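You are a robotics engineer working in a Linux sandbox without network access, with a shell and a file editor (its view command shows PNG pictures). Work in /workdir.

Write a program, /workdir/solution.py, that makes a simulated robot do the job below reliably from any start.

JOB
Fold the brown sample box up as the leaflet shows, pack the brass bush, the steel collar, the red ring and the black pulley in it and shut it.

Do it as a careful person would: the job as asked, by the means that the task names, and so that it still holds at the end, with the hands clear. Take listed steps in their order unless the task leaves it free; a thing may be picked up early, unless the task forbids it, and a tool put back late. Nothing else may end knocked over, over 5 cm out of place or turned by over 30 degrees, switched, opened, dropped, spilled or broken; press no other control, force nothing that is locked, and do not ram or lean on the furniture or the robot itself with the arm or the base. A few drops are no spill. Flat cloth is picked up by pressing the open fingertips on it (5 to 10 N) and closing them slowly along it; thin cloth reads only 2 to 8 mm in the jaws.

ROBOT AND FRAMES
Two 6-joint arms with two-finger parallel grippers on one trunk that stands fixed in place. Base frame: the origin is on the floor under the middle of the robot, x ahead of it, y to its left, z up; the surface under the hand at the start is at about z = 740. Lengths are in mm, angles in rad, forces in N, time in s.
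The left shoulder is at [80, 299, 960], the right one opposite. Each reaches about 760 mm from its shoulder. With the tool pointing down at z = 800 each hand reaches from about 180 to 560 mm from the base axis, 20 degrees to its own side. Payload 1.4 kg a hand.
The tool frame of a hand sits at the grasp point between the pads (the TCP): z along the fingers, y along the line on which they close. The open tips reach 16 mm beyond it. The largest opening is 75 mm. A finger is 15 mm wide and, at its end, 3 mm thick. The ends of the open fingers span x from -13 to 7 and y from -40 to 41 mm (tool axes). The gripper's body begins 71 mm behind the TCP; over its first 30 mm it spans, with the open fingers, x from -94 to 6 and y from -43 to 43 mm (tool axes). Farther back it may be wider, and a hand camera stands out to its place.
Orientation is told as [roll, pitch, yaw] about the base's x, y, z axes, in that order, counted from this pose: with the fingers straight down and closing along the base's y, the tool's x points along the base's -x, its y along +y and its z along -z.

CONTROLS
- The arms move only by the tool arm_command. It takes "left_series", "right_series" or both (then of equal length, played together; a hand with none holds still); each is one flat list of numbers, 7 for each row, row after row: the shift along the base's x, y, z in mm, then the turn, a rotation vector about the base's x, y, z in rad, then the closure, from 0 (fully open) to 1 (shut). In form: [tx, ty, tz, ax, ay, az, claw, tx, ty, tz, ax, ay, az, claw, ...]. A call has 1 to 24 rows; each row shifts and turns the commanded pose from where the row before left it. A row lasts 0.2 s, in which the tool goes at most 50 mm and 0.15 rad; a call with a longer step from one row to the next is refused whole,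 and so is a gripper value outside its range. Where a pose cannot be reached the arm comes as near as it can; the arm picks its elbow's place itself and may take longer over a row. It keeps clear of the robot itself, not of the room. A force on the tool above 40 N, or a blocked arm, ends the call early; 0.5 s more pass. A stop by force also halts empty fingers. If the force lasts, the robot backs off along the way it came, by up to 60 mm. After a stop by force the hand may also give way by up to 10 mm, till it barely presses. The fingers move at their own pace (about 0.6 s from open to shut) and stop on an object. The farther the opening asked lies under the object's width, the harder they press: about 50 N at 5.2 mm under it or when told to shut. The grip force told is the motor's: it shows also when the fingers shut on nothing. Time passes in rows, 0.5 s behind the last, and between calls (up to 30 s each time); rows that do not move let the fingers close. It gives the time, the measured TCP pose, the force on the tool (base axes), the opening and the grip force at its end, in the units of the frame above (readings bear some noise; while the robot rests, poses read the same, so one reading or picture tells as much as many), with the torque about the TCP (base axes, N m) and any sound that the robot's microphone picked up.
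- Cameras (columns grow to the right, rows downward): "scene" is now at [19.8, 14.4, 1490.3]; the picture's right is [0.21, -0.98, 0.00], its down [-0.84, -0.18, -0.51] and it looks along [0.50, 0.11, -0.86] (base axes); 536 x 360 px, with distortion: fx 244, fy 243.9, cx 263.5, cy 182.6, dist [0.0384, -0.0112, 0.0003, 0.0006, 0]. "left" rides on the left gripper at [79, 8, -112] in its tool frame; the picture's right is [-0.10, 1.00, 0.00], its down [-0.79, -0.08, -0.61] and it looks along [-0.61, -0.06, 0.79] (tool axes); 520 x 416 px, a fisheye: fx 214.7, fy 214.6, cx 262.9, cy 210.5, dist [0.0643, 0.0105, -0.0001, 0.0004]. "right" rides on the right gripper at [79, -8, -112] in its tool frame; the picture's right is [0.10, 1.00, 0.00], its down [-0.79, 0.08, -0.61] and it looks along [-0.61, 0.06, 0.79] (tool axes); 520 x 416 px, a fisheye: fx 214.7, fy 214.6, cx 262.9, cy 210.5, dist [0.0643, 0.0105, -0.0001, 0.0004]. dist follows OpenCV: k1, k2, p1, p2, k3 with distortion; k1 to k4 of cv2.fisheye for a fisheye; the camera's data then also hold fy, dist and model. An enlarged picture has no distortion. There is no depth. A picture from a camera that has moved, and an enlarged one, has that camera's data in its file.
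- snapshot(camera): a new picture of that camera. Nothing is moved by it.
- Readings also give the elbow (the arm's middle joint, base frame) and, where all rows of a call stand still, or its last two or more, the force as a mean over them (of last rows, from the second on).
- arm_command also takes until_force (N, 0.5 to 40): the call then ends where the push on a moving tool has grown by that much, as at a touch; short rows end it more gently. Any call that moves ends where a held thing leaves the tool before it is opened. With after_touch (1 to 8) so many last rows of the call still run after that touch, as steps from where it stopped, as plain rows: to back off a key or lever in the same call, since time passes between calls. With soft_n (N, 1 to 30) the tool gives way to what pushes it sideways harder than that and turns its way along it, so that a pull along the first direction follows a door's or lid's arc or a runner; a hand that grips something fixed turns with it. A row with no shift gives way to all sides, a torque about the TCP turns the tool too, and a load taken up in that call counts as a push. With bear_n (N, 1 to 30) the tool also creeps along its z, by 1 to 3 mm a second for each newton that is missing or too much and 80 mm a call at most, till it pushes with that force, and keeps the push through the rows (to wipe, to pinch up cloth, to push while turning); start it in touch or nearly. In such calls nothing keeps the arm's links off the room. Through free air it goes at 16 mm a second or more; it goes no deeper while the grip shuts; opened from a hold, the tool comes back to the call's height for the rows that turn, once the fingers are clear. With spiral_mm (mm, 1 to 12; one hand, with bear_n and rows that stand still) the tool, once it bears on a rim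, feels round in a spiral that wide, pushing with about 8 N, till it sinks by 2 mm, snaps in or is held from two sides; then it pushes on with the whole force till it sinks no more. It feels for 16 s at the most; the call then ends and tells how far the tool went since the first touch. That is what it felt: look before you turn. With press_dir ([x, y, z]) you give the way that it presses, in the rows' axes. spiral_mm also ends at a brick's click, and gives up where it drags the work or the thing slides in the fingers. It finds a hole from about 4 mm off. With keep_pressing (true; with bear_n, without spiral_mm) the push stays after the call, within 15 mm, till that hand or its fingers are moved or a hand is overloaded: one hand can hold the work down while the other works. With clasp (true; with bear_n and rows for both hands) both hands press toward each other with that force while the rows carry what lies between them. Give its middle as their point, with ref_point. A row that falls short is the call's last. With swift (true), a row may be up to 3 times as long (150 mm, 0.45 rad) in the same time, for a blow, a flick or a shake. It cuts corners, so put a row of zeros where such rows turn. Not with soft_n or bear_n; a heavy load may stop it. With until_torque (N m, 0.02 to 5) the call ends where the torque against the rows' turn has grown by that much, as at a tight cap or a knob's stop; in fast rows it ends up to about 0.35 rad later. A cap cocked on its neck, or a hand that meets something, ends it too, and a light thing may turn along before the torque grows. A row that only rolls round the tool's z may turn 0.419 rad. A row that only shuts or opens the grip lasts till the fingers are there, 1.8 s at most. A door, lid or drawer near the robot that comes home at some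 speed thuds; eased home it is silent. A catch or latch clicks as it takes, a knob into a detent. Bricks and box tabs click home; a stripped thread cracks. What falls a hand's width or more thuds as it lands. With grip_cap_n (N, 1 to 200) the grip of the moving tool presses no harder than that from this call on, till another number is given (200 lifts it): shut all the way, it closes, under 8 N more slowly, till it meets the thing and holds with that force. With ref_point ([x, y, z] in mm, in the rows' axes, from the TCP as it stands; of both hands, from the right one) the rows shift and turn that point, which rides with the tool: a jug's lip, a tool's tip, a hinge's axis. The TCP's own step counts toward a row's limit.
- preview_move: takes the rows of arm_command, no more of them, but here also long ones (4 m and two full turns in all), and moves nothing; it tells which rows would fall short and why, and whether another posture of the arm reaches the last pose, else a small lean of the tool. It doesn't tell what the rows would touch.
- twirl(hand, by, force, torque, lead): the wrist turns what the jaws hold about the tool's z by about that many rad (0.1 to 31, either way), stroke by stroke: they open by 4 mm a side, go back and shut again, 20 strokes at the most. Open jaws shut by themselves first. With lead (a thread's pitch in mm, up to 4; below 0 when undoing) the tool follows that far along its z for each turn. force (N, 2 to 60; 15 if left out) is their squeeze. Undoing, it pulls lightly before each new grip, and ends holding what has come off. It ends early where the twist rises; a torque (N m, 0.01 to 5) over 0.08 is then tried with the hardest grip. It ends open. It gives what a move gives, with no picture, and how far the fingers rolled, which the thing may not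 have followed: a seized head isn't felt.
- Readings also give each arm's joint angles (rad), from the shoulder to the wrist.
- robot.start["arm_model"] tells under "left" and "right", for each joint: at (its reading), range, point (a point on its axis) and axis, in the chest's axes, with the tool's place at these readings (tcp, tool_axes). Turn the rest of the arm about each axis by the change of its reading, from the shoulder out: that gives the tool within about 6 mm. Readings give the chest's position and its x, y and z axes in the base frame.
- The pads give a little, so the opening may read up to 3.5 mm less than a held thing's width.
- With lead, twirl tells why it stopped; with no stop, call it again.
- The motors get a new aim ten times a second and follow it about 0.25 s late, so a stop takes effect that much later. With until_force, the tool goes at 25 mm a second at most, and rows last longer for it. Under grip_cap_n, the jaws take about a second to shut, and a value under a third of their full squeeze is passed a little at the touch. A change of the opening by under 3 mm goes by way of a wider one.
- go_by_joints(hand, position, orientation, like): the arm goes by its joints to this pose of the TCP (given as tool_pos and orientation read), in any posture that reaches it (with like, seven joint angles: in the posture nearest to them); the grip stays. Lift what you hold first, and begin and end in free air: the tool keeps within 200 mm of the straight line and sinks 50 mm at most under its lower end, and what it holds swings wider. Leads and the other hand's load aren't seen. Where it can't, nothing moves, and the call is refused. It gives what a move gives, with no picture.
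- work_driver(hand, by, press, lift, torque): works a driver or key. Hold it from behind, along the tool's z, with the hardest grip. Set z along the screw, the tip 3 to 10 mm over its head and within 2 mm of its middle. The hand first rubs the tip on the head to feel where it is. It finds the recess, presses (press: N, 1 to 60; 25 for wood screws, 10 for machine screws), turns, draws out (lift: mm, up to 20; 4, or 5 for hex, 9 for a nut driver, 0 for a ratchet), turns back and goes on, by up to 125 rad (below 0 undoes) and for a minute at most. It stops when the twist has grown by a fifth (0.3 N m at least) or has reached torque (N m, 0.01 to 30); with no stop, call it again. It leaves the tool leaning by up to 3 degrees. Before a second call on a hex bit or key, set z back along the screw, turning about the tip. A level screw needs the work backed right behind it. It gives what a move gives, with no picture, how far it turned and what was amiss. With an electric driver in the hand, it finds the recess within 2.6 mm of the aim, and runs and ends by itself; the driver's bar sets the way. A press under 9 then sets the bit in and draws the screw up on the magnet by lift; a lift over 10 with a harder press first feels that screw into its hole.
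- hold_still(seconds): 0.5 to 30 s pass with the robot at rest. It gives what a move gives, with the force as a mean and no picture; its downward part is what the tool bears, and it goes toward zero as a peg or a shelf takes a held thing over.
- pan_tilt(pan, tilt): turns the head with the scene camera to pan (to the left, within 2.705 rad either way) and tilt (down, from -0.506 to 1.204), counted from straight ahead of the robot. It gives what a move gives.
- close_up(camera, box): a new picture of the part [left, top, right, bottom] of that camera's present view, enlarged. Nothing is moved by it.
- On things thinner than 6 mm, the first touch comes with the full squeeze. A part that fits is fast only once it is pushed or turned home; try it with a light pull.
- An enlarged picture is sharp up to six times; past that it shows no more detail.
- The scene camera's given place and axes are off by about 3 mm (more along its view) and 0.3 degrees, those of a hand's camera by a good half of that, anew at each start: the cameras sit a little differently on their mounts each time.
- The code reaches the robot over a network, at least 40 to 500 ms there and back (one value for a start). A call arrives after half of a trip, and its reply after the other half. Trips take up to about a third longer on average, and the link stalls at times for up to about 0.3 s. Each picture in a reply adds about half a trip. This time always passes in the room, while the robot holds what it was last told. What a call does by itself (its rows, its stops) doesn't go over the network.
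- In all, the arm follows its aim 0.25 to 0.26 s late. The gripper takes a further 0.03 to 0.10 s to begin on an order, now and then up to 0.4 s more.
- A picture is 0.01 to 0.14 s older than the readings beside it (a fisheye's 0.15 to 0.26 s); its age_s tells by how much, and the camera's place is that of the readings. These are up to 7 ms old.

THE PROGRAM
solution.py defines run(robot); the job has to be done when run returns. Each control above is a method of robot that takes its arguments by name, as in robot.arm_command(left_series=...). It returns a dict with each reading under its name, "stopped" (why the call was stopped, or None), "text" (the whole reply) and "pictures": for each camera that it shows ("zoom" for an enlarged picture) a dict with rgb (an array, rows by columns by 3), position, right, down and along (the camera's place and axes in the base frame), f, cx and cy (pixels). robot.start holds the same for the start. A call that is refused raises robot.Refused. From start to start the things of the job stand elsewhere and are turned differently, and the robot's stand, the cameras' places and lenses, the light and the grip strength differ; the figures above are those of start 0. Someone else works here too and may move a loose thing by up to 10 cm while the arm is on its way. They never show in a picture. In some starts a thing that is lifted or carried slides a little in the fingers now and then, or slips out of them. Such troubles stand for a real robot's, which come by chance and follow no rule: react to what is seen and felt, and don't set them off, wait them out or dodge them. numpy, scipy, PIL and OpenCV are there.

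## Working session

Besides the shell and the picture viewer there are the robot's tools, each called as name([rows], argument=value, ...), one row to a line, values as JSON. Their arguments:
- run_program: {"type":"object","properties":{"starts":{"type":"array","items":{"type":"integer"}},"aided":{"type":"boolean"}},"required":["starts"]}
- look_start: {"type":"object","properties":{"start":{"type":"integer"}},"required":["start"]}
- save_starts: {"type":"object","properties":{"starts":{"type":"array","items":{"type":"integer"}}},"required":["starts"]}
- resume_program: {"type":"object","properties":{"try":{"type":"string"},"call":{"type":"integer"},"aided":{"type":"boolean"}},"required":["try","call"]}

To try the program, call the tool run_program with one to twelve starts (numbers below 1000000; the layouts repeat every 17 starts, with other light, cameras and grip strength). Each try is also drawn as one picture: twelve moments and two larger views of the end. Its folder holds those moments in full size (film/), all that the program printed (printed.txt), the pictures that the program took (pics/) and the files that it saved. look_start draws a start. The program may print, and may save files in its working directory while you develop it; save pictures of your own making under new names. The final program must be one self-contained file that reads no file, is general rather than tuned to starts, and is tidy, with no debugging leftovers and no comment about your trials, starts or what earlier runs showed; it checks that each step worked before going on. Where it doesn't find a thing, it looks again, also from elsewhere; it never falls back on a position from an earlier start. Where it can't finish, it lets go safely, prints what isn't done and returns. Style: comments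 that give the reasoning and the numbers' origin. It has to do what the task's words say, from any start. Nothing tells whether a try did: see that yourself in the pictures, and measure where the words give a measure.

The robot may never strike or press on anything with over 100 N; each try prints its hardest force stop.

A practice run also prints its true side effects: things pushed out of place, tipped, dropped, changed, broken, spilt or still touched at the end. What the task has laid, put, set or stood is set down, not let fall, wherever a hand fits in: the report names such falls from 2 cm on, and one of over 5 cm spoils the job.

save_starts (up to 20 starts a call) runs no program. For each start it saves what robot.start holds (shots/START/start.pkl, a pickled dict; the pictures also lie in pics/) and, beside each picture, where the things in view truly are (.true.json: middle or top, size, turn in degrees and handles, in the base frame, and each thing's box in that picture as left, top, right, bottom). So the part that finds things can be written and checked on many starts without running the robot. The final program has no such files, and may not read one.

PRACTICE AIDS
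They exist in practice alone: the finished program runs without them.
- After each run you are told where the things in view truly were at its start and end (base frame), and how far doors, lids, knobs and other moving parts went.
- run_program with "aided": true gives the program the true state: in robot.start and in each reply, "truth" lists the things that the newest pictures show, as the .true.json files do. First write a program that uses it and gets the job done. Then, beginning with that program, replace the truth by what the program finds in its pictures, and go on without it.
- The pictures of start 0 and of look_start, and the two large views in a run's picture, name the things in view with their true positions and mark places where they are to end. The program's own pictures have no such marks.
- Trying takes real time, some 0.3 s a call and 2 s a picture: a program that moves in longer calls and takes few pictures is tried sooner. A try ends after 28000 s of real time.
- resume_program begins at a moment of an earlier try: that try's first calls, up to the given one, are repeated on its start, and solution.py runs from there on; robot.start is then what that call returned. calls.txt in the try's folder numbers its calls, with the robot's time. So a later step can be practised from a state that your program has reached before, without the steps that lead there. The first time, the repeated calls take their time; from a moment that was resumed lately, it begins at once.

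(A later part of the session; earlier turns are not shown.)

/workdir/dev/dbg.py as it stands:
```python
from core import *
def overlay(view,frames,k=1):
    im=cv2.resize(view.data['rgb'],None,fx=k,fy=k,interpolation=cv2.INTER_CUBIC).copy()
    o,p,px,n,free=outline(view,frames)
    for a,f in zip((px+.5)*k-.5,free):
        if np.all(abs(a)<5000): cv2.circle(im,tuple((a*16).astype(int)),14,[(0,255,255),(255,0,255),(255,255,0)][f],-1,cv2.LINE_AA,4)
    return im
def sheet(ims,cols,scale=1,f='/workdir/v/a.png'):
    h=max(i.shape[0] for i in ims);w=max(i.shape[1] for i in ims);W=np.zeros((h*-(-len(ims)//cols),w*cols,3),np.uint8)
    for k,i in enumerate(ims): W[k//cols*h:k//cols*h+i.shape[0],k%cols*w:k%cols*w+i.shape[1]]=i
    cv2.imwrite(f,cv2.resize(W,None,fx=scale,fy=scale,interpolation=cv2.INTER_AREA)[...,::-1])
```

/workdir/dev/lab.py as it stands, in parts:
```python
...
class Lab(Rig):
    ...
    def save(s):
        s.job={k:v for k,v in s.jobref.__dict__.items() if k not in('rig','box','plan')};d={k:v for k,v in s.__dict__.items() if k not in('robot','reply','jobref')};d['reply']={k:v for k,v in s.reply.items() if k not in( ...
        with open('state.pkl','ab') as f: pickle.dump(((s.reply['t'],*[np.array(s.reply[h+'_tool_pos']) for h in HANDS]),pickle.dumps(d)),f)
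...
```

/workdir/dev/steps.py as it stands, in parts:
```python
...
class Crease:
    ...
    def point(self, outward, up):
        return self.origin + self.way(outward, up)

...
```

View /workdir/runs/100_start260/film.png

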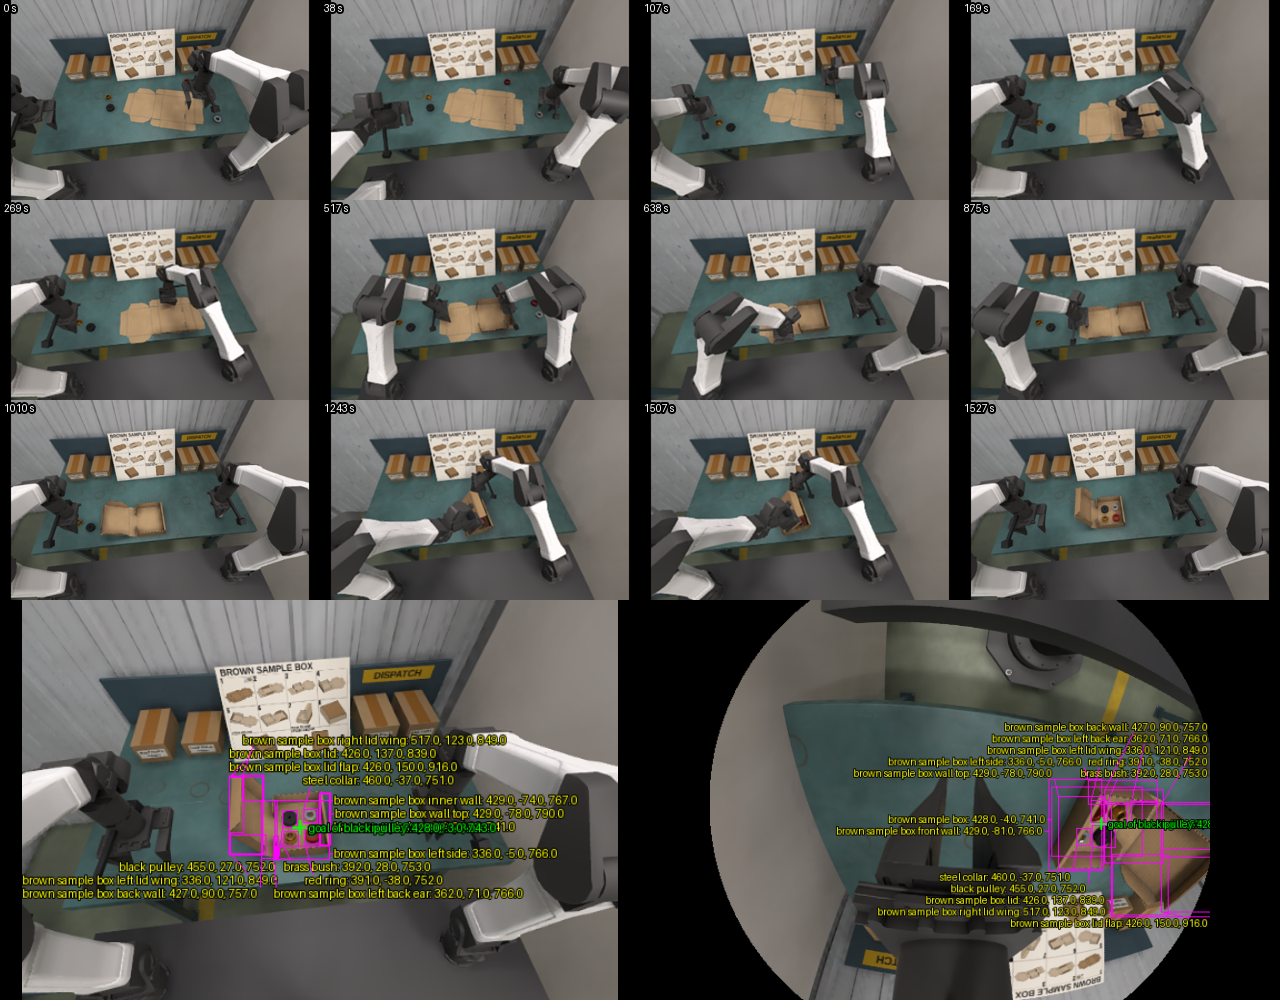

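```bash
cd /workdir; sed -n 1,3p runs/100_start260/calls.txt | cut -c1-200; sed -n '625,829p' runs/100_start260/calls.txt | cut -c1-110 | awk '{print}' | head -120; ls runs/100_start260/pics | grep png | tail -50 | tr '\n' ' '
```

```text
1 0.5 s snapshot
2 5.7 s snapshot
3 6.5 s snapshot
625 1138.7 s arm_command
626 1139.8 s arm_command
627 1141.4 s arm_command
628 1142.5 s arm_command
629 1147.7 s arm_command
630 1150.1 s arm_command
631 1150.6 s snapshot
632 1152.2 s arm_command
633 1153.7 s arm_command
634 1155.1 s arm_command
635 1157.0 s arm_command
636 1158.9 s arm_command
637 1160.8 s arm_command
638 1162.1 s hold_still
639 1162.7 s snapshot
640 1164.3 s arm_command
641 1168.3 s arm_command
642 1172.4 s arm_command
643 1173.0 s snapshot
644 1177.4 s arm_command
645 1180.0 s arm_command
646 1180.5 s snapshot
647 1183.6 s arm_command
648 1184.2 s snapshot
649 1185.8 s arm_command
650 1187.1 s arm_command
651 1188.3 s arm_command
652 1189.5 s arm_command
653 1192.0 s arm_command
654 1196.7 s arm_command
655 1200.2 s arm_command
656 1203.0 s arm_command
657 1203.6 s snapshot
658 1206.1 s arm_command
659 1209.4 s arm_command
660 1210.6 s arm_command
661 1212.5 s arm_command
662 1214.5 s arm_command
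663 1215.0 s snapshot
664 1216.6 s arm_command
665 1217.9 s arm_command
666 1219.1 s arm_command
667 1220.3 s arm_command
668 1221.4 s arm_command
669 1224.0 s arm_command
670 1228.0 s arm_command
671 1228.5 s snapshot
672 1231.4 s arm_command
673 1233.5 s arm_command
674 1235.5 s arm_command
675 1236.1 s snapshot
676 1237.7 s arm_command
677 1239.3 s arm_command
678 1240.4 s arm_command
679 1242.0 s arm_command
680 1243.4 s arm_command
681 1244.8 s arm_command
682 1247.3 s arm_command
683 1248.5 s arm_command
684 1249.6 s arm_command
685 1251.4 s arm_command
686 1252.3 s arm_command
687 1253.5 s arm_command
688 1255.3 s arm_command
689 1259.3 s arm_command
690 1262.7 s arm_command
691 1263.2 s snapshot
692 1263.9 s snapshot
693 1264.6 s snapshot
694 1273.9 s arm_command
695 1274.5 s snapshot
696 1277.8 s arm_command
697 1278.5 s snapshot
698 1280.8 s arm_command
699 1282.2 s arm_command
700 1283.4 s arm_command
701 1285.5 s arm_command
702 1286.0 s snapshot
703 1288.2 s arm_command
704 1290.3 s arm_command
705 1294.0 s arm_command
706 1298.0 s arm_command
707 1300.8 s arm_command
708 1301.3 s snapshot
709 1303.5 s arm_command
710 1307.0 s arm_command
711 1308.1 s arm_command
712 1310.1 s arm_command
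713 1312.1 s arm_command
714 1312.7 s snapshot
715 1314.1 s snapshot
716 1314.9 s snapshot
717 1316.4 s arm_command
718 1317.8 s arm_command
719 1318.9 s arm_command
720 1320.1 s arm_command
721 1322.6 s arm_command
722 1326.6 s arm_command
723 1327.2 s snapshot
724 1330.0 s arm_command
725 1332.4 s arm_command
726 1333.4 s arm_command
727 1334.5 s arm_command
728 1336.3 s arm_command
729 1337.3 s arm_command
730 1338.5 s arm_command
731 1340.2 s arm_command
732 1344.2 s arm_command
733 1347.5 s arm_command
734 1348.1 s snapshot
735 1348.7 s snapshot
736 1349.5 s snapshot
737 1357.1 s arm_command
738 1357.7 s snapshot
739 1361.6 s arm_command
740 1362.2 s snapshot
741 1364.3 s arm_command
742 1365.7 s arm_command
743 1366.8 s arm_command
744 1369.1 s arm_command
630_right.png 633_right.png 645_right.png 653_right.png 656_left.png 667_left.png 676_left.png 679_left.png 690_left.png 698_left.png 702_right.png 706_left.png 708_right.png 717_left.png 723_right.png 731_right.png 735_right.png 752_scene.png 753_left.png 754_right.png 756_left.png 758_right.png 763_left.png 769_left.png 775_right.png 776_scene.png 777_right.png 784_right.png 795_scene.png 796_left.png 797_right.png 799_left.png 801_right.png 806_left.png 812_left.png 818_right.png 826_right.png 838_scene.png 839_left.png 840_right.png 842_left.png 844_right.png 849_left.png 855_left.png 861_right.png 869_right.png 873_right.png 890_scene.png 891_left.png 892_right.png 
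```

```bash
cd /workdir; cat dev/lab.py; cat dev/driver.py; cat dev/st.py; cat dev/m.py
```

```text
"""Development wrapper: log, truth, overlays, resume."""
import pickle, glob, os, time, traceback
import rig as _rig
from rig import *
from dbg import overlay
np.set_printoptions(precision=1,suppress=True,linewidth=200)
LOG=open('log.txt','w')
def log(*a): print(*a,file=LOG,flush=True)
SHORT={'right side':'side+','left side':'side-','right front ear':'front ear+','left front ear':'front ear-','right back ear':'back ear+','left back ear':'back ear-','front wall':'front','wall top':'top','inner wall':'inner','back wall':'back','lid':'lid','lid flap':'flap','right lid wing':'wing+','left lid wing':'wing-'}
AB={n:''.join(w[0] for w in n.split())+(n[-1] if n[-1] in '+-' else n[1]) for n in HINGES}
START=int(os.getcwd().split('start')[-1]) if 'start' in os.getcwd() else -1
CUR=[None];_follow=Tracker.follow
def follow(box,view):
    r=_follow(box,view);s=CUR[0]
    if s: cv2.imwrite(f'ov{s.n:03d}.png',overlay(view,box.frames())[...,::-1]);log('  look',view.camera,'%.2f'%r,s.state())
    return r
Tracker.follow=follow
def _tinit(t,*a):
    Exception.__init__(t,*a)
    if CUR[0] and 'not reach' not in a[0] and 'stopped' not in a[0]: log('  ??',CUR[0].n,a[0][:120])
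Trouble.__init__=_tinit
def start_at(j,k):
    plan=j.plan()[k:];j.plan=lambda:plan
class Lab(Rig):
    def __init__(s,robot):
        s.clicks=0;s.truth={};s.n=0;s.rec=[];s.np=0;s.resumed=False
        if robot.start['t']>0.5:
            r=robot.start;best=(1e9,)
            for f in sorted(glob.glob(f'/workdir/runs/*start{START}/state.pkl'))[-40:]:
                fh=open(f,'rb')
                while True:
                    try: key,blob=pickle.load(fh)
                    except Exception: break
                    d=abs(r['t']-key[0])*.05+sum(np.linalg.norm(np.array(r[h+'_tool_pos'])-k) for h,k in zip(HANDS,key[1:]))
                    if d<=best[0]+1e-9: best=(d,blob,f)
            s.__dict__.update(pickle.loads(best[1]));s.robot=robot;s.reply={**s.reply,**r};s.resumed=True;s.box.__dict__.setdefault('casts',{c:np.array([v,0]) for c,v in s.box.__dict__.get('grey',{}).items()});log('resumed',round(best[0],2),best[2],'call',s.n)
        else: Rig.__init__(s,robot)
        s.note(robot.start)
    def note(s,r):
        for t in r.get('truth',[]): s.truth[t['name']]=t
        now={t['name']:t for t in r.get('truth',[])}
        if now: s.fresh=set(now)
        if 'brown sample box lid' in now and 'brown sample box' in now and 'brown sample box back wall' not in now:
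            d=np.array(now['brown sample box lid']['pivot'])-now['brown sample box']['centre'];n='brown sample box back wall'
            s.truth[n]={'now':deg(np.arctan2(d[2]-125*np.sin(rad(now['brown sample box']['tilt'])),np.hypot(*d[:2])-76.5))};s.fresh.add(n)
    def save(s):
        s.job={k:v for k,v in s.jobref.__dict__.items() if k not in('rig','box','plan')};d={k:v for k,v in s.__dict__.items() if k not in('robot','reply','jobref')};d['reply']={k:v for k,v in s.reply.items() if k not in('pictures','truth','text')}
        with open('state.pkl','ab') as f: pickle.dump(((s.reply['t'],*[np.array(s.reply[h+'_tool_pos']) for h in HANDS]),pickle.dumps(d)),f)
    def call(s,name,**k):
        s.save()
        r=Rig.call(s,name,**k);s.n+=1;s.note(r)
        if name in('arm_command','hold_still'):
            extra=[l for l in r['text'].split('\n') if l and not l.startswith(('t:','left_','right_','chest','head','left joints','right joints','stops so far'))]
            if extra: log('   >',s.n,' | '.join(extra)[:220])
        return r
    def ta(s): return {SHORT[n[17:]]:t['now'] for n,t in s.truth.items() if 'now' in t and n[17:] in SHORT}
    def tpose(s):
        b=s.truth['brown sample box'];return np.array([*b['centre'][:2],rad(b['yaw'])])
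    def state(s):
        p=s.box.pose;ta=s.ta();A=s.box.angles;o=f"#{s.n} t{s.reply['t']:.0f} box {p[0]:.0f},{p[1]:.0f},{deg(p[2])%360:.0f}"
        if 'brown sample box' in s.truth:
            b=s.truth['brown sample box'];o+=f" (true {b['centre'][0]:.0f},{b['centre'][1]:.0f},{b['yaw']%360:.0f} z{b['centre'][2]-740:.0f} tilt{b['tilt']})"
        return o+' '+' '.join(f"{AB[n]}={A[n]:.0f}"+(f"({ta[n]:.0f})" if n in ta else '') for n in HINGES if abs(A[n])>2 or abs(ta.get(n,0))>2)
    def picture(s,camera):
        view=Rig.picture(s,camera)
        pickle.dump((view.data,camera,view.q,s.box.x,s.box.P,s.box.casts,{**s.ta(),**{n:s.truth[n] for n in PARTS if n in s.fresh}}),open(f'view{s.n:03d}.pkl','wb'))
        cv2.imwrite(f'ov{s.n:03d}.png',view.data['rgb'][...,::-1]);CUR[0]=s;return view
    def report(s,h,name,tag):
        r=s.reply;ta={SHORT[n[17:]]:t['now'] for n,t in s.truth.items() if 'now' in t and n[17:] in SHORT and n in s.fresh};log('   ',s.n,tag,name,'w%.1f g%.0f'%(s.width(h),r[h+'_grip_force']),'F',np.array(r[h+'_force']),'M',np.array(r[h+'_moment'])*10,' '.join(f'{AB[n]}={a:.1f}' for n,a in ta.items() if abs(a)>2 and name in PANELS and (n==name or n in ancestry(name) or name in ancestry(n) or name=='front' and n[:4] in('side','fron') or name=="lid" and n[:4]!="fron" and n not in("top","inner"))))
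    def note_mishap(s,t): s.say('TROUBLE '+repr(t)[:160]+' @ '+' '.join(f'{f.name}:{f.lineno}' for f in traceback.extract_tb(t.__traceback__)[1:]))
    def say(s,t): log('  !!',s.n,t)
    def note_part(s,name,p,cam):
        t=s.truth.get(name)
        log('   ',s.n,'part',name,cam,p if p is None else p-TABLE*Z,'err',None if p is None or t is None else (p-t['centre'])[:2],'true z',t and (t['centre'][2]-740,t['tilt']))
    def snap(s,camera,box=None):
        picture=(s.call('snapshot',camera=camera)['pictures'][camera] if box is None else s.call('close_up',camera=camera,box=box)['pictures']['zoom'])
        cv2.imwrite(f'ov{s.n:03d}.png',picture['rgb'][...,::-1])
def guarded(f):
    def run(robot):
        from shut import Job
        g=Lab(robot);job=Job(g)
        if g.resumed: job.__dict__.update(g.job);job.rig=g;job.box=g.box
        g.jobref=job
        try: f(g,job)
        except Exception: log(''.join(l+'\n' for l in traceback.format_exc().split('\n')[-14:] if '^^' not in l and '~~' not in l))
        g.save();log('END',g.state())
    return run
import sys
sys.path.insert(0,'/workdir/dev')
from lab import *
from shut import *
@guarded
def run(g,j):
    j.do()
"""load a logged state as an offline rig"""
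import sys,pickle,numpy as np
sys.path.insert(0,'/workdir/dev')
from shut import *
np.set_printoptions(precision=1,suppress=True,linewidth=200)
def load(run,n=None):
    f=open(f'/workdir/runs/{run}/state.pkl','rb');d=None
    while True:
        try: key,blob=pickle.load(f)
        except Exception: break
        d=pickle.loads(blob)
        if n is not None and d['n']>=n: break
    g=Rig.__new__(Rig);g.__dict__.update(d);j=Job(g);j.__dict__.update(d['job']);j.rig=g;j.box=g.box
    return g,j
# montage: m.py cols scale files...
import sys
from PIL import Image, ImageDraw
cols=int(sys.argv[1]);sc=float(sys.argv[2]);fs=sys.argv[3:]
ims=[Image.open(f).convert('RGB') for f in fs]
ims=[i.resize((int(i.size[0]*sc),int(i.size[1]*sc)),Image.LANCZOS) for i in ims]
w=max(i.size[0] for i in ims);h=max(i.size[1] for i in ims)
W=Image.new('RGB',(w*cols,h*((len(ims)+cols-1)//cols)))
for k,i in enumerate(ims):
    ImageDraw.Draw(i).text((3,3),fs[k].split('/')[-1][:-4],fill=(255,255,0));W.paste(i,((k%cols)*w,(k//cols)*h))
W.save('/workdir/v/a.png')
```

```bash
cd /workdir; ls -d runs/09[4-9]*/state.pkl 2>/dev/null | head -50; ls runs/*/state.pkl | tail -40 | tr '\n' ' '; grep -n "class Chain" -A75 dev/core.py
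```

```text
runs/094_start144/state.pkl
runs/094_start213/state.pkl
runs/094_start215/state.pkl
runs/094_start216/state.pkl
runs/094_start217/state.pkl
runs/094_start218/state.pkl
runs/094_start219/state.pkl
runs/094_start220/state.pkl
runs/096_start230/state.pkl
runs/097_start230/state.pkl
runs/097_start233/state.pkl
runs/097_start234/state.pkl
runs/097_start235/state.pkl
runs/097_start236/state.pkl
runs/097_start237/state.pkl
runs/097_start238/state.pkl
runs/097_start239/state.pkl
runs/097_start240/state.pkl
runs/097_start241/state.pkl
runs/097_start242/state.pkl
runs/097_start243/state.pkl
runs/099_start244/state.pkl
runs/090_start130/state.pkl runs/090_start134/state.pkl runs/090_start141/state.pkl runs/090_start142/state.pkl runs/090_start151/state.pkl runs/091_start130/state.pkl runs/091_start140/state.pkl runs/091_start143/state.pkl runs/091_start144/state.pkl runs/091_start145/state.pkl runs/091_start146/state.pkl runs/091_start147/state.pkl runs/091_start148/state.pkl runs/091_start149/state.pkl runs/091_start150/state.pkl runs/091_start152/state.pkl runs/091_start153/state.pkl runs/092_start130/state.pkl runs/094_start144/state.pkl runs/094_start213/state.pkl runs/094_start215/state.pkl runs/094_start216/state.pkl runs/094_start217/state.pkl runs/094_start218/state.pkl runs/094_start219/state.pkl runs/094_start220/state.pkl runs/096_start230/state.pkl runs/097_start230/state.pkl runs/097_start233/state.pkl runs/097_start234/state.pkl runs/097_start235/state.pkl runs/097_start236/state.pkl runs/097_start237/state.pkl runs/097_start238/state.pkl runs/097_start239/state.pkl runs/097_start240/state.pkl runs/097_start241/state.pkl runs/097_start242/state.pkl runs/097_start243/state.pkl runs/099_start244/state.pkl 141:class Chain:
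142-    """Kinematics of one arm from robot.start['arm_model']; its third entry is a joint this arm lacks."""
143-    USED = [0, 1, 3, 4, 5, 6]
144-
145-    def __init__(self, model, chest):
146-        self.at, self.range = np.array(model['at'])[self.USED], np.array(model['range'])[self.USED]
147-        self.point = np.array(model['point'])[self.USED] + chest
148-        self.axis = unit(np.array(model['axis'])[self.USED])
149-        self.tcp = np.array(model['tcp']) + chest
150-        self.R = Rotation.from_matrix(np.array(model['tool_axes']).T).as_matrix()
151-
152-    def forward(self, q):
153-        """TCP, tool axes, and a point on and the direction of every joint's axis."""
154-        R, t, points, axes = np.eye(3), np.zeros(3), np.empty((6, 3)), np.empty((6, 3))
155-        for i in range(6):
156-            points[i], axes[i] = R @ self.point[i] + t, R @ self.axis[i]
157-            R = R @ turn(self.axis[i], q[i] - self.at[i])
158-            t = points[i] - R @ self.point[i]
159-        return R @ self.tcp + t, R @ self.R, points, axes
160-
161-    def inverse(self, p, R, q, offsets=0):
162-        """Joint angles nearest to q for a tool pose, and the miss in mm (200 mm stand for 1 rad).
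163-        Where the true angles are off their readings, the joints' ends are off by as much."""
164-        for _ in range(40):
165-            p1, R1, points, axes = self.forward(q)
166-            miss = np.r_[p - p1, 200 * to_vector(R @ R1.T)]
167-            if np.linalg.norm(miss) < 0.05:
168-                break
169-            # Damped steps of half a radian at most stay tame where the arm is stretched out.
170-            J = np.c_[np.cross(axes, p1 - points), 200 * axes].T
171-            step = np.linalg.solve(J.T @ J + 25 * np.eye(6), J.T @ miss)
172-            q, before = np.clip(q + step * min(1, 0.5 / abs(step).max()), *self.range.T + offsets), q
173-            if abs(q - before).max() < 1e-4:
174-                break
175-        return q, np.linalg.norm(miss)
176-
177-
178-def read_pose(reply, hand):
179-    """TCP and tool axes as the motors tell them."""
180-    R = Rotation.from_euler('xyz', reply[hand + '_orientation']).as_matrix() @ DOWN
181-    return np.array(reply[hand + '_tool_pos']), R
182-
183-
184-# ---------------------------------------------------------------- pictures
185-
186-class View:
187-    """A picture with its camera. Colours are logarithms of ratios, which light and shadow leave alone:
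188-    `tint` is about +0.3 on brown card, 0 on grey and -0.3 on the green bench; `yellow` is 0.25 on card."""
189-
190-    def __init__(self, picture, cast=None):
191-        self.data = picture
192-        self.eye = np.array(picture['position'], float)
193-        self.R = Rotation.from_matrix(np.array([picture[k] for k in ('right', 'down', 'along')]).T).as_matrix()
194-        self.rgb = cv2.GaussianBlur(picture['rgb'].astype(np.float32), (0, 0), 0.7)
195-        r, g, b = np.moveaxis(self.rgb + 8, 2, 0)
196-        tint, yellow = np.log(r / np.sqrt(g * b)), np.log(g / b)
197-        if cast is None:
198-            # Each camera has its own colour cast, but card always lies 0.57 in tint and 0.25 in yellow above
199-            # the bench: the commonest such pair of colours is those two.
200-            count = np.histogram2d(tint[g > 40], yellow[g > 40], (120, 80), [(-0.5, 0.7), (-0.25, 0.55)])[0]
201-            count = cv2.GaussianBlur(count, (0, 0), 1.5)
202-            pairs = count[:-57, :-25] * np.sqrt(count[57:, 25:])
203-            cast = np.array(np.unravel_index(pairs.argmax(), pairs.shape)) / 100 - [0.22, 0.255]
204-        self.cast = cast
205-        self.tint, self.yellow = (tint - cast[0]).astype(np.float32), (yellow - cast[1]).astype(np.float32)
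206-        self.warmth = (r * np.exp(-cast[0]) - (g + b) / 2).astype(np.float32)
207-        self.shade = np.log(r + g + b).astype(np.float32)
208-
209-    def project(self, pts):
210-        """Pixel positions of points, by OpenCV's fisheye or radial lens model."""
211-        d = self.data
212-        x, y, z = np.moveaxis((pts - self.eye) @ self.R, -1, 0)
213-        k = d.get('dist')
214-        if d.get('model') == 'fisheye':
215-            r = np.hypot(x, y) + 1e-9
216-            t = np.arctan2(r, z)
```

```bash
cd /workdir; P=runs/100_start260/pics; python3 dev/m.py 3 0.8 $P/717_left.png $P/723_right.png $P/731_right.png $P/735_right.png $P/752_scene.png $P/784_right.png; cat $P/735_right.json | head -c 900
```

```text
{"position": [442.5, -135.2, 933.4], "right": [-0.2113, 0.6206, 0.7551], "down": [0.8399, -0.2798, 0.465], "along": [0.4999, 0.7326, -0.4621], "f": 214.7, "cx": 262.9, "cy": 210.5, "fy": 214.6, "dist": [0.0643, 0.0105, -0.0001, 0.0004], "model": "fisheye", "age_s": 0.209}
```

View /workdir/v/a.png

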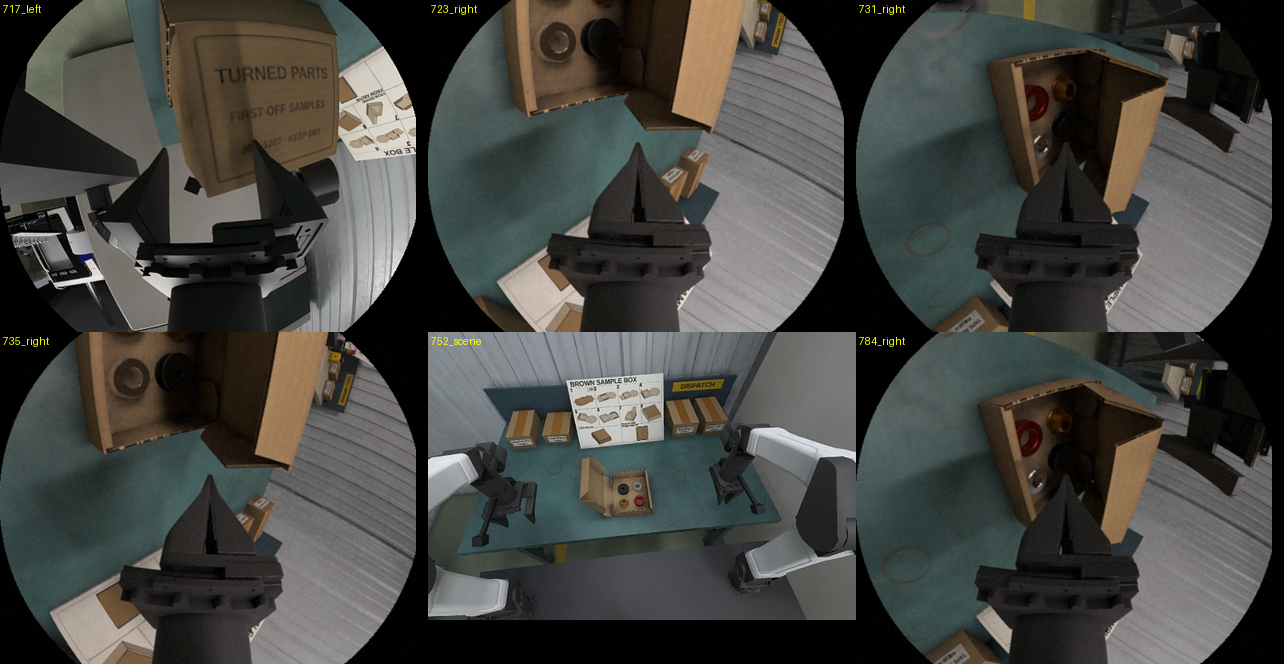

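```bash
cd /workdir; P=runs/100_start260/pics; python3 - <<'E'
from PIL import Image
P='/workdir/runs/100_start260/pics/'
ims=[Image.open(P+'731_right.png').crop((130,20,430,300)).resize((750,700),Image.LANCZOS),Image.open(P+'784_right.png').crop((130,20,430,300)).resize((750,700),Image.LANCZOS)]
W=Image.new('RGB',(1500,700));[W.paste(i,(750*k,0)) for k,i in enumerate(ims)];W=W.point(lambda v:min(255,int(v*1.6)));W.save('/workdir/v/b.png')
E
python3 dev/m.py 4 0.7 $P/706_left.png $P/708_right.png $P/758_right.png $P/763_left.png $P/769_left.png $P/775_right.png $P/776_scene.png $P/777_right.png $P/818_right.png $P/826_right.png $P/869_right.png $P/873_right.png; ls runs/100_start260/film
```

```text
00_0s.png
01_38s.png
02_107s.png
03_169s.png
04_269s.png
05_517s.png
06_638s.png
07_875s.png
08_1010s.png
09_1243s.png
10_1507s.png
11_1527s.png
```

View /workdir/v/b.png

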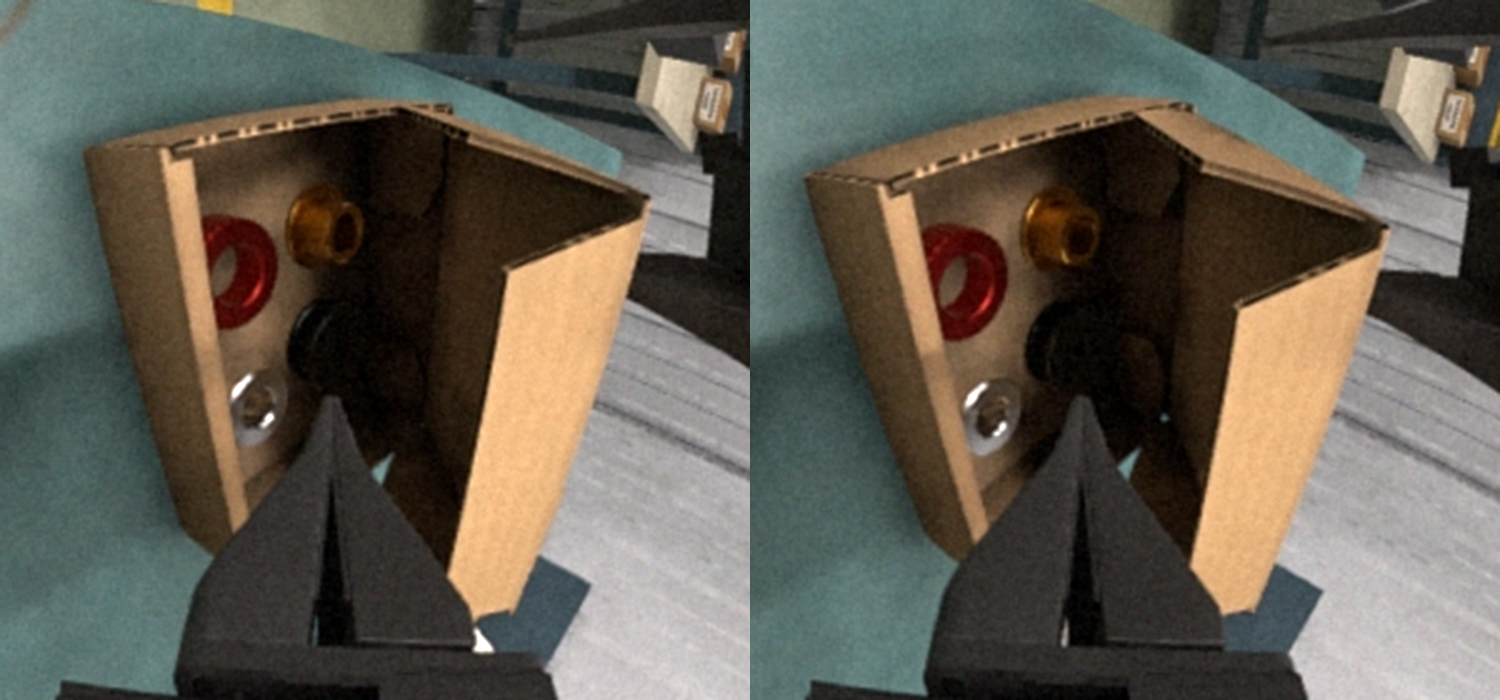

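View /workdir/v/a.png

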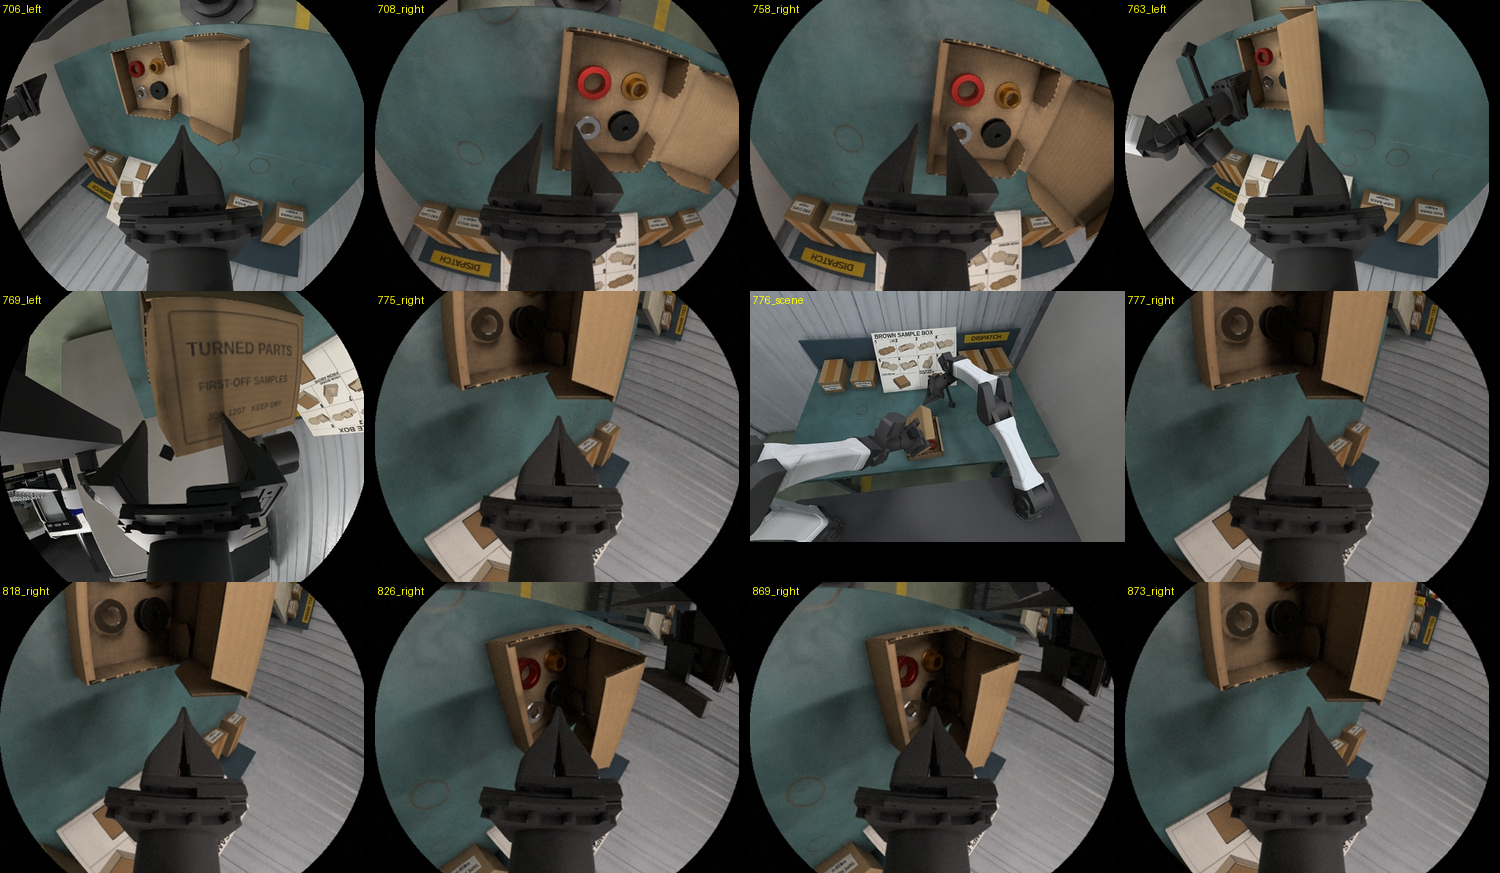

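```bash
cd /workdir; cp dev/driver.py solution.py; cat dev/lg.sh
```

```text
#!/bin/bash
# lg.sh run [grep-pattern] [width]
for d in /workdir/runs/$1*; do echo "#### $d"; grep -E "${2:-.}" $d/log.txt | sed 's/  look //; s/ z[0-2] tilt0//' | cut -c1-${3:-200}; done
```

run_program(starts=[260,345,351,362], aided=true)

```text
start 260: the program ran to its end; ended at 1241 s after 683 calls; force stops 0; side effects: none; picture: runs/101_start260/film.png
truly, at the start (base frame, mm): brown sample box middle [451.0, -155.0, 741.0], turned -14.0 degrees; brass bush middle [575.0, 259.0, 750.0], turned 77.0 degrees; brown sample box inside top [452.0, -153.0, 743.0], turned -14.0 degrees; steel collar middle [345.0, -394.0, 748.0], turned -113.0 degrees; red ring middle [648.0, -283.0, 749.0], turned -94.0 degrees; black pulley middle [490.0, 239.0, 749.0], turned 95.0 degrees; brown sample box left front ear middle [314.0, -227.0, 741.0], turned to -0.0 degrees (shut 90.0, open 0.0); brown sample box left side middle [339.0, -127.0, 741.0], turned to 0.0 degrees (shut 90.0, open 0.0); brown sample box front wall middle [427.0, -253.0, 741.0], turned to -0.0 degrees (shut 90.0, open 0.0); brown sample box wall top middle [420.0, -279.0, 741.0], turned to -0.0 degrees (shut 90.0, open 0.0); brown sample box inner wall middle [414.0, -306.0, 741.0], turned to 0.0 degrees (shut 90.0, open 0.0); brown sample box left back ear middle [363.0, -30.0, 741.0], turned to 0.0 degrees (shut 90.0, open 0.0); brown sample box right front ear middle [539.0, -282.0, 741.0], turned to -0.0 degrees (shut 90.0, open 0.0); brown sample box back wall middle [476.0, -57.0, 741.0], turned to -0.0 degrees (shut 90.0, open 0.0); brown sample box right side middle [563.0, -183.0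, 741.0], turned to 0.0 degrees (shut 90.0, open 0.0); brown sample box right back ear middle [587.0, -86.0, 741.0], turned to 0.0 degrees (shut 90.0, open 0.0)
truly, at the end (base frame, mm): brown sample box middle [383.0, -5.0, 741.0], turned 4.0 degrees; brown sample box inside top [383.0, -3.0, 743.0], turned 4.0 degrees; brown sample box wall top middle [388.0, -78.0, 790.0], turned to 80.0 degrees (shut 90.0, open 0.0); brown sample box front wall middle [388.0, -81.0, 766.0], turned to 89.5 degrees (shut 90.0, open 0.0); brown sample box inner wall middle [388.0, -74.0, 767.0], turned to 99.0 degrees (shut 90.0, open 0.0); brown sample box left back ear middle [314.0, 64.0, 766.0], turned to 90.8 degrees (shut 90.0, open 0.0); brown sample box back wall middle [379.0, 72.0, 766.0], turned to 90.5 degrees (shut 90.0, open 0.0); brown sample box left side middle [292.0, -10.0, 766.0], turned to 89.5 degrees (shut 90.0, open 0.0); brown sample box left lid wing middle [296.0, -8.0, 768.0], turned to 87.8 degrees (shut 90.0, open 0.0); brown sample box lid middle [383.0, 0.0, 786.0], turned to 92.1 degrees (shut 90.0, open 0.0); brown sample box right side middle [475.0, 1.0, 766.0], turned to 89.5 degrees (shut 90.0, open 0.0)
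truly, parts that move: brown sample box left front ear turns from 90 (shut) to 0 (open) degrees: -0 at the start, -1.3 to 139.8 on the way, 89.6 at the end; brown sample box left side turns from 90 (shut) to 0 (open) degrees: 0 at the start, 0 to 130.2 on the way, 89.5 at the end; brown sample box front wall turns from 90 (shut) to 0 (open) degrees: -0 at the start, -0.5 to 91.1 on the way, 89.5 at the end; brown sample box wall top turns from 90 (shut) to 0 (open) degrees: -0 at the start, -0.3 to 97.2 on the way, 80 at the end; brown sample box inner wall turns from 90 (shut) to 0 (open) degrees: 0 at the start, 0 to 108.7 on the way, 99 at the end; brown sample box left back ear turns from 90 (shut) to 0 (open) degrees: 0 at the start, -1.1 to 135.4 on the way, 90.8 at the end; brown sample box right front ear turns from 90 (shut) to 0 (open) degrees: -0 at the start, -5.7 to 137.8 on the way, 89.6 at the end; brown sample box back wall turns from 90 (shut) to 0 (open) degrees: -0 at the start, -1.7 to 90.5 on the way, 90.5 at the end
The box is folded, packed and shut.

start 345: the program ran to its end; ended at 1150 s after 668 calls; force stops 0; side effects: none; picture: runs/101_start345/film.png
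truly, at the start (base frame, mm): brown sample box middle [451.0, -155.0, 741.0], turned -14.0 degrees; brass bush middle [575.0, 259.0, 750.0], turned 77.0 degrees; brown sample box inside top [452.0, -153.0, 743.0], turned -14.0 degrees; steel collar middle [345.0, -394.0, 748.0], turned -113.0 degrees; red ring middle [648.0, -283.0, 749.0], turned -94.0 degrees; black pulley middle [490.0, 239.0, 749.0], turned 95.0 degrees; brown sample box left front ear middle [314.0, -227.0, 741.0], turned to -0.0 degrees (shut 90.0, open 0.0); brown sample box left side middle [339.0, -127.0, 741.0], turned to 0.0 degrees (shut 90.0, open 0.0); brown sample box left back ear middle [363.0, -30.0, 741.0], turned to 0.0 degrees (shut 90.0, open 0.0); brown sample box left lid wing middle [397.0, 64.0, 741.0], turned to 0.0 degrees (shut 90.0, open 0.0); brown sample box front wall middle [427.0, -253.0, 741.0], turned to -0.0 degrees (shut 90.0, open 0.0); brown sample box wall top middle [420.0, -279.0, 741.0], turned to -0.0 degrees (shut 90.0, open 0.0); brown sample box inner wall middle [414.0, -306.0, 741.0], turned to 0.0 degrees (shut 90.0, open 0.0); brown sample box back wall middle [476.0, -57.0, 741.0], turned to -0.0 degrees (shut 90.0, open 0.0); brown sample box lid middle [499.0, 35.0, 741.0], turned to 0.0 degrees (shut 90.0, open 0.0); brown sample box right front ear middle [539.0, -282.0, 741.0], turned to -0.0 degrees (shut 90.0, open 0.0)
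truly, at the end (base frame, mm): brown sample box middle [388.0, 0.0, 741.0], turned 3.0 degrees; brown sample box inside top [388.0, 2.0, 743.0], turned 3.0 degrees; brown sample box wall top middle [392.0, -73.0, 790.0], turned to 79.5 degrees (shut 90.0, open 0.0); brown sample box front wall middle [392.0, -76.0, 766.0], turned to 89.5 degrees (shut 90.0, open 0.0); brown sample box inner wall middle [392.0, -69.0, 767.0], turned to 99.5 degrees (shut 90.0, open 0.0); brown sample box left back ear middle [320.0, 70.0, 766.0], turned to 89.9 degrees (shut 90.0, open 0.0); brown sample box back wall middle [384.0, 77.0, 766.0], turned to 90.4 degrees (shut 90.0, open 0.0); brown sample box left side middle [297.0, -5.0, 766.0], turned to 89.5 degrees (shut 90.0, open 0.0); brown sample box left lid wing middle [301.0, -2.0, 768.0], turned to 87.8 degrees (shut 90.0, open 0.0); brown sample box lid middle [388.0, 5.0, 786.0], turned to 92.2 degrees (shut 90.0, open 0.0); brown sample box right side middle [480.0, 5.0, 766.0], turned to 89.5 degrees (shut 90.0, open 0.0)
truly, parts that move: brown sample box left front ear turns from 90 (shut) to 0 (open) degrees: -0 at the start, -4.4 to 137.5 on the way, 89.6 at the end; brown sample box left side turns from 90 (shut) to 0 (open) degrees: 0 at the start, 0 to 137.6 on the way, 89.5 at the end; brown sample box left back ear turns from 90 (shut) to 0 (open) degrees: 0 at the start, -4.5 to 135.9 on the way, 89.9 at the end; brown sample box left lid wing turns from 90 (shut) to 0 (open) degrees: 0 at the start, 0 to 138.1 on the way, 87.8 at the end; brown sample box front wall turns from 90 (shut) to 0 (open) degrees: -0 at the start, -0.7 to 91.8 on the way, 89.5 at the end; brown sample box wall top turns from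 90 (shut) to 0 (open) degrees: -0 at the start, -0.2 to 97.6 on the way, 79.5 at the end; brown sample box inner wall turns from 90 (shut) to 0 (open) degrees: 0 at the start, 0 to 108.4 on the way, 99.5 at the end; brown sample box back wall turns from 90 (shut) to 0 (open) degrees: -0 at the start, -2.4 to 90.5 on the way, 90.4 at the end
The box is folded, packed and shut.

start 351: the program ran to its end; ended at 1322 s after 694 calls; force stops 1, the hardest at 40 N; side effects: none; picture: runs/101_start351/film.png
truly, at the start (base frame, mm): brown sample box middle [439.0, -64.0, 741.0], turned 21.0 degrees; brass bush middle [475.0, 361.0, 750.0], turned -2.0 degrees; brown sample box inside top [438.0, -62.0, 743.0], turned 21.0 degrees; steel collar middle [533.0, -351.0, 748.0], turned -146.0 degrees; red ring middle [325.0, -337.0, 749.0], turned 52.0 degrees; black pulley middle [552.0, 215.0, 749.0], turned -129.0 degrees; brown sample box lid middle [370.0, 120.0, 741.0], turned to 0.0 degrees (shut 90.0, open 0.0); brown sample box left lid wing middle [270.0, 86.0, 741.0], turned to 0.0 degrees (shut 90.0, open 0.0); brown sample box lid flap middle [338.0, 205.0, 741.0], turned to 0.0 degrees (shut 90.0, open 0.0); brown sample box back wall middle [404.0, 30.0, 741.0], turned to -0.0 degrees (shut 90.0, open 0.0); brown sample box left back ear middle [296.0, -11.0, 741.0], turned to 0.0 degrees (shut 90.0, open 0.0); brown sample box right lid wing middle [467.0, 160.0, 741.0], turned to 0.0 degrees (shut 90.0, open 0.0); brown sample box left side middle [331.0, -105.0, 741.0], turned to 0.0 degrees (shut 90.0, open 0.0); brown sample box left front ear middle [367.0, -201.0, 741.0], turned to -0.0 degrees (shut 90.0, open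 0.0); brown sample box right back ear middle [512.0, 70.0, 741.0], turned to 0.0 degrees (shut 90.0, open 0.0); brown sample box front wall middle [474.0, -158.0, 741.0], turned to -0.0 degrees (shut 90.0, open 0.0)
truly, at the end (base frame, mm): brown sample box middle [395.0, -10.0, 741.0], turned 2.0 degrees; brown sample box inside top [395.0, -8.0, 743.0], turned 2.0 degrees; brown sample box wall top middle [398.0, -83.0, 790.0], turned to 80.6 degrees (shut 90.0, open 0.0); brown sample box front wall middle [398.0, -86.0, 766.0], turned to 89.5 degrees (shut 90.0, open 0.0); brown sample box left back ear middle [328.0, 62.0, 766.0], turned to 90.0 degrees (shut 90.0, open 0.0); brown sample box inner wall middle [398.0, -79.0, 767.0], turned to 98.5 degrees (shut 90.0, open 0.0); brown sample box back wall middle [393.0, 67.0, 766.0], turned to 90.5 degrees (shut 90.0, open 0.0); brown sample box left side middle [304.0, -12.0, 766.0], turned to 89.5 degrees (shut 90.0, open 0.0); brown sample box left lid wing middle [308.0, -10.0, 768.0], turned to 87.8 degrees (shut 90.0, open 0.0); brown sample box lid middle [395.0, -5.0, 786.0], turned to 92.2 degrees (shut 90.0, open 0.0); brown sample box right lid wing middle [483.0, -4.0, 768.0], turned to 87.8 degrees (shut 90.0, open 0.0); brown sample box right side middle [487.0, -7.0, 766.0], turned to 89.5 degrees (shut 90.0, open 0.0)
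truly, parts that move: brown sample box lid turns from 90 (shut) to 0 (open) degrees: 0 at the start, -1.8 to 92.2 on the way, 92.2 at the end; brown sample box left lid wing turns from 90 (shut) to 0 (open) degrees: 0 at the start, 0 to 138.6 on the way, 87.8 at the end; brown sample box lid flap turns from 90 (shut) to 0 (open) degrees: 0 at the start, 0 to 138.6 on the way, 88.1 at the end; brown sample box back wall turns from 90 (shut) to 0 (open) degrees: -0 at the start, -1.4 to 90.5 on the way, 90.5 at the end; brown sample box left back ear turns from 90 (shut) to 0 (open) degrees: 0 at the start, -3.7 to 135.1 on the way, 90 at the end; brown sample box right lid wing turns from 90 (shut) to 0 (open) degrees: 0 at the start, 0 to 139.2 on the way, 87.8 at the end; brown sample box left side turns from 90 (shut) to 0 (open) degrees: 0 at the start, 0 to 137.1 on the way, 89.5 at the end; brown sample box left front ear turns from 90 (shut) to 0 (open) degrees: -0 at the start, -3.6 to 137 on the way, 89.6 at the end
The box is folded, packed and shut.

start 362: the program ran to its end; ended at 1267 s after 649 calls; force stops 0; side effects: none; picture: runs/101_start362/film.png
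truly, at the start (base frame, mm): brown sample box middle [451.0, -155.0, 741.0], turned -14.0 degrees; brass bush middle [575.0, 259.0, 750.0], turned 77.0 degrees; brown sample box inside top [452.0, -153.0, 743.0], turned -14.0 degrees; steel collar middle [345.0, -394.0, 748.0], turned -113.0 degrees; red ring middle [648.0, -283.0, 749.0], turned -94.0 degrees; black pulley middle [490.0, 239.0, 749.0], turned 95.0 degrees; brown sample box front wall middle [427.0, -253.0, 741.0], turned to -0.0 degrees (shut 90.0, open 0.0); brown sample box left front ear middle [314.0, -227.0, 741.0], turned to -0.0 degrees (shut 90.0, open 0.0); brown sample box wall top middle [420.0, -279.0, 741.0], turned to -0.0 degrees (shut 90.0, open 0.0); brown sample box inner wall middle [414.0, -306.0, 741.0], turned to 0.0 degrees (shut 90.0, open 0.0); brown sample box left side middle [339.0, -127.0, 741.0], turned to 0.0 degrees (shut 90.0, open 0.0); brown sample box right front ear middle [539.0, -282.0, 741.0], turned to -0.0 degrees (shut 90.0, open 0.0); brown sample box right side middle [563.0, -183.0, 741.0], turned to 0.0 degrees (shut 90.0, open 0.0); brown sample box back wall middle [476.0, -57.0, 741.0], turned to -0.0 degrees (shut 90.0, open 0.0); brown sample box left back ear middle [363.0, -30.0, 741.0], turned to 0.0 degrees (shut 90.0, open 0.0); brown sample box left lid wing middle [397.0, 64.0, 741.0], turned to 0.0 degrees (shut 90.0, open 0.0)
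truly, at the end (base frame, mm): brown sample box middle [388.0, -4.0, 741.0], turned 4.0 degrees; brown sample box inside top [387.0, -2.0, 743.0], turned 4.0 degrees; brown sample box wall top middle [393.0, -77.0, 790.0], turned to 79.2 degrees (shut 90.0, open 0.0); brown sample box front wall middle [393.0, -80.0, 766.0], turned to 89.5 degrees (shut 90.0, open 0.0); brown sample box inner wall middle [393.0, -73.0, 767.0], turned to 99.8 degrees (shut 90.0, open 0.0); brown sample box left back ear middle [318.0, 65.0, 766.0], turned to 90.0 degrees (shut 90.0, open 0.0); brown sample box back wall middle [382.0, 72.0, 766.0], turned to 90.5 degrees (shut 90.0, open 0.0); brown sample box left side middle [296.0, -10.0, 766.0], turned to 89.5 degrees (shut 90.0, open 0.0); brown sample box left lid wing middle [300.0, -8.0, 768.0], turned to 87.8 degrees (shut 90.0, open 0.0); brown sample box lid middle [387.0, 1.0, 786.0], turned to 92.2 degrees (shut 90.0, open 0.0); brown sample box right lid wing middle [475.0, 5.0, 768.0], turned to 87.8 degrees (shut 90.0, open 0.0); brown sample box right side middle [479.0, 3.0, 766.0], turned to 89.5 degrees (shut 90.0, open 0.0)
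truly, parts that move: brown sample box front wall turns from 90 (shut) to 0 (open) degrees: -0 at the start, -1.1 to 91 on the way, 89.5 at the end; brown sample box left front ear turns from 90 (shut) to 0 (open) degrees: -0 at the start, -0.1 to 139 on the way, 89.6 at the end; brown sample box wall top turns from 90 (shut) to 0 (open) degrees: -0 at the start, -0.2 to 97.3 on the way, 79.2 at the end; brown sample box inner wall turns from 90 (shut) to 0 (open) degrees: 0 at the start, 0 to 109 on the way, 99.8 at the end; brown sample box left side turns from 90 (shut) to 0 (open) degrees: 0 at the start, 0 to 132.1 on the way, 89.5 at the end; brown sample box right front ear turns from 90 (shut) to 0 (open) degrees: -0 at the start, -5.3 to 137.2 on the way, 89.7 at the end; brown sample box right side turns from 90 (shut) to 0 (open) degrees: 0 at the start, 0 to 138.2 on the way, 89.5 at the end; brown sample box back wall turns from 90 (shut) to 0 (open) degrees: -0 at the start, -2 to 90.5 on the way, 90.5 at the end
The box is folded, packed and shut.
```

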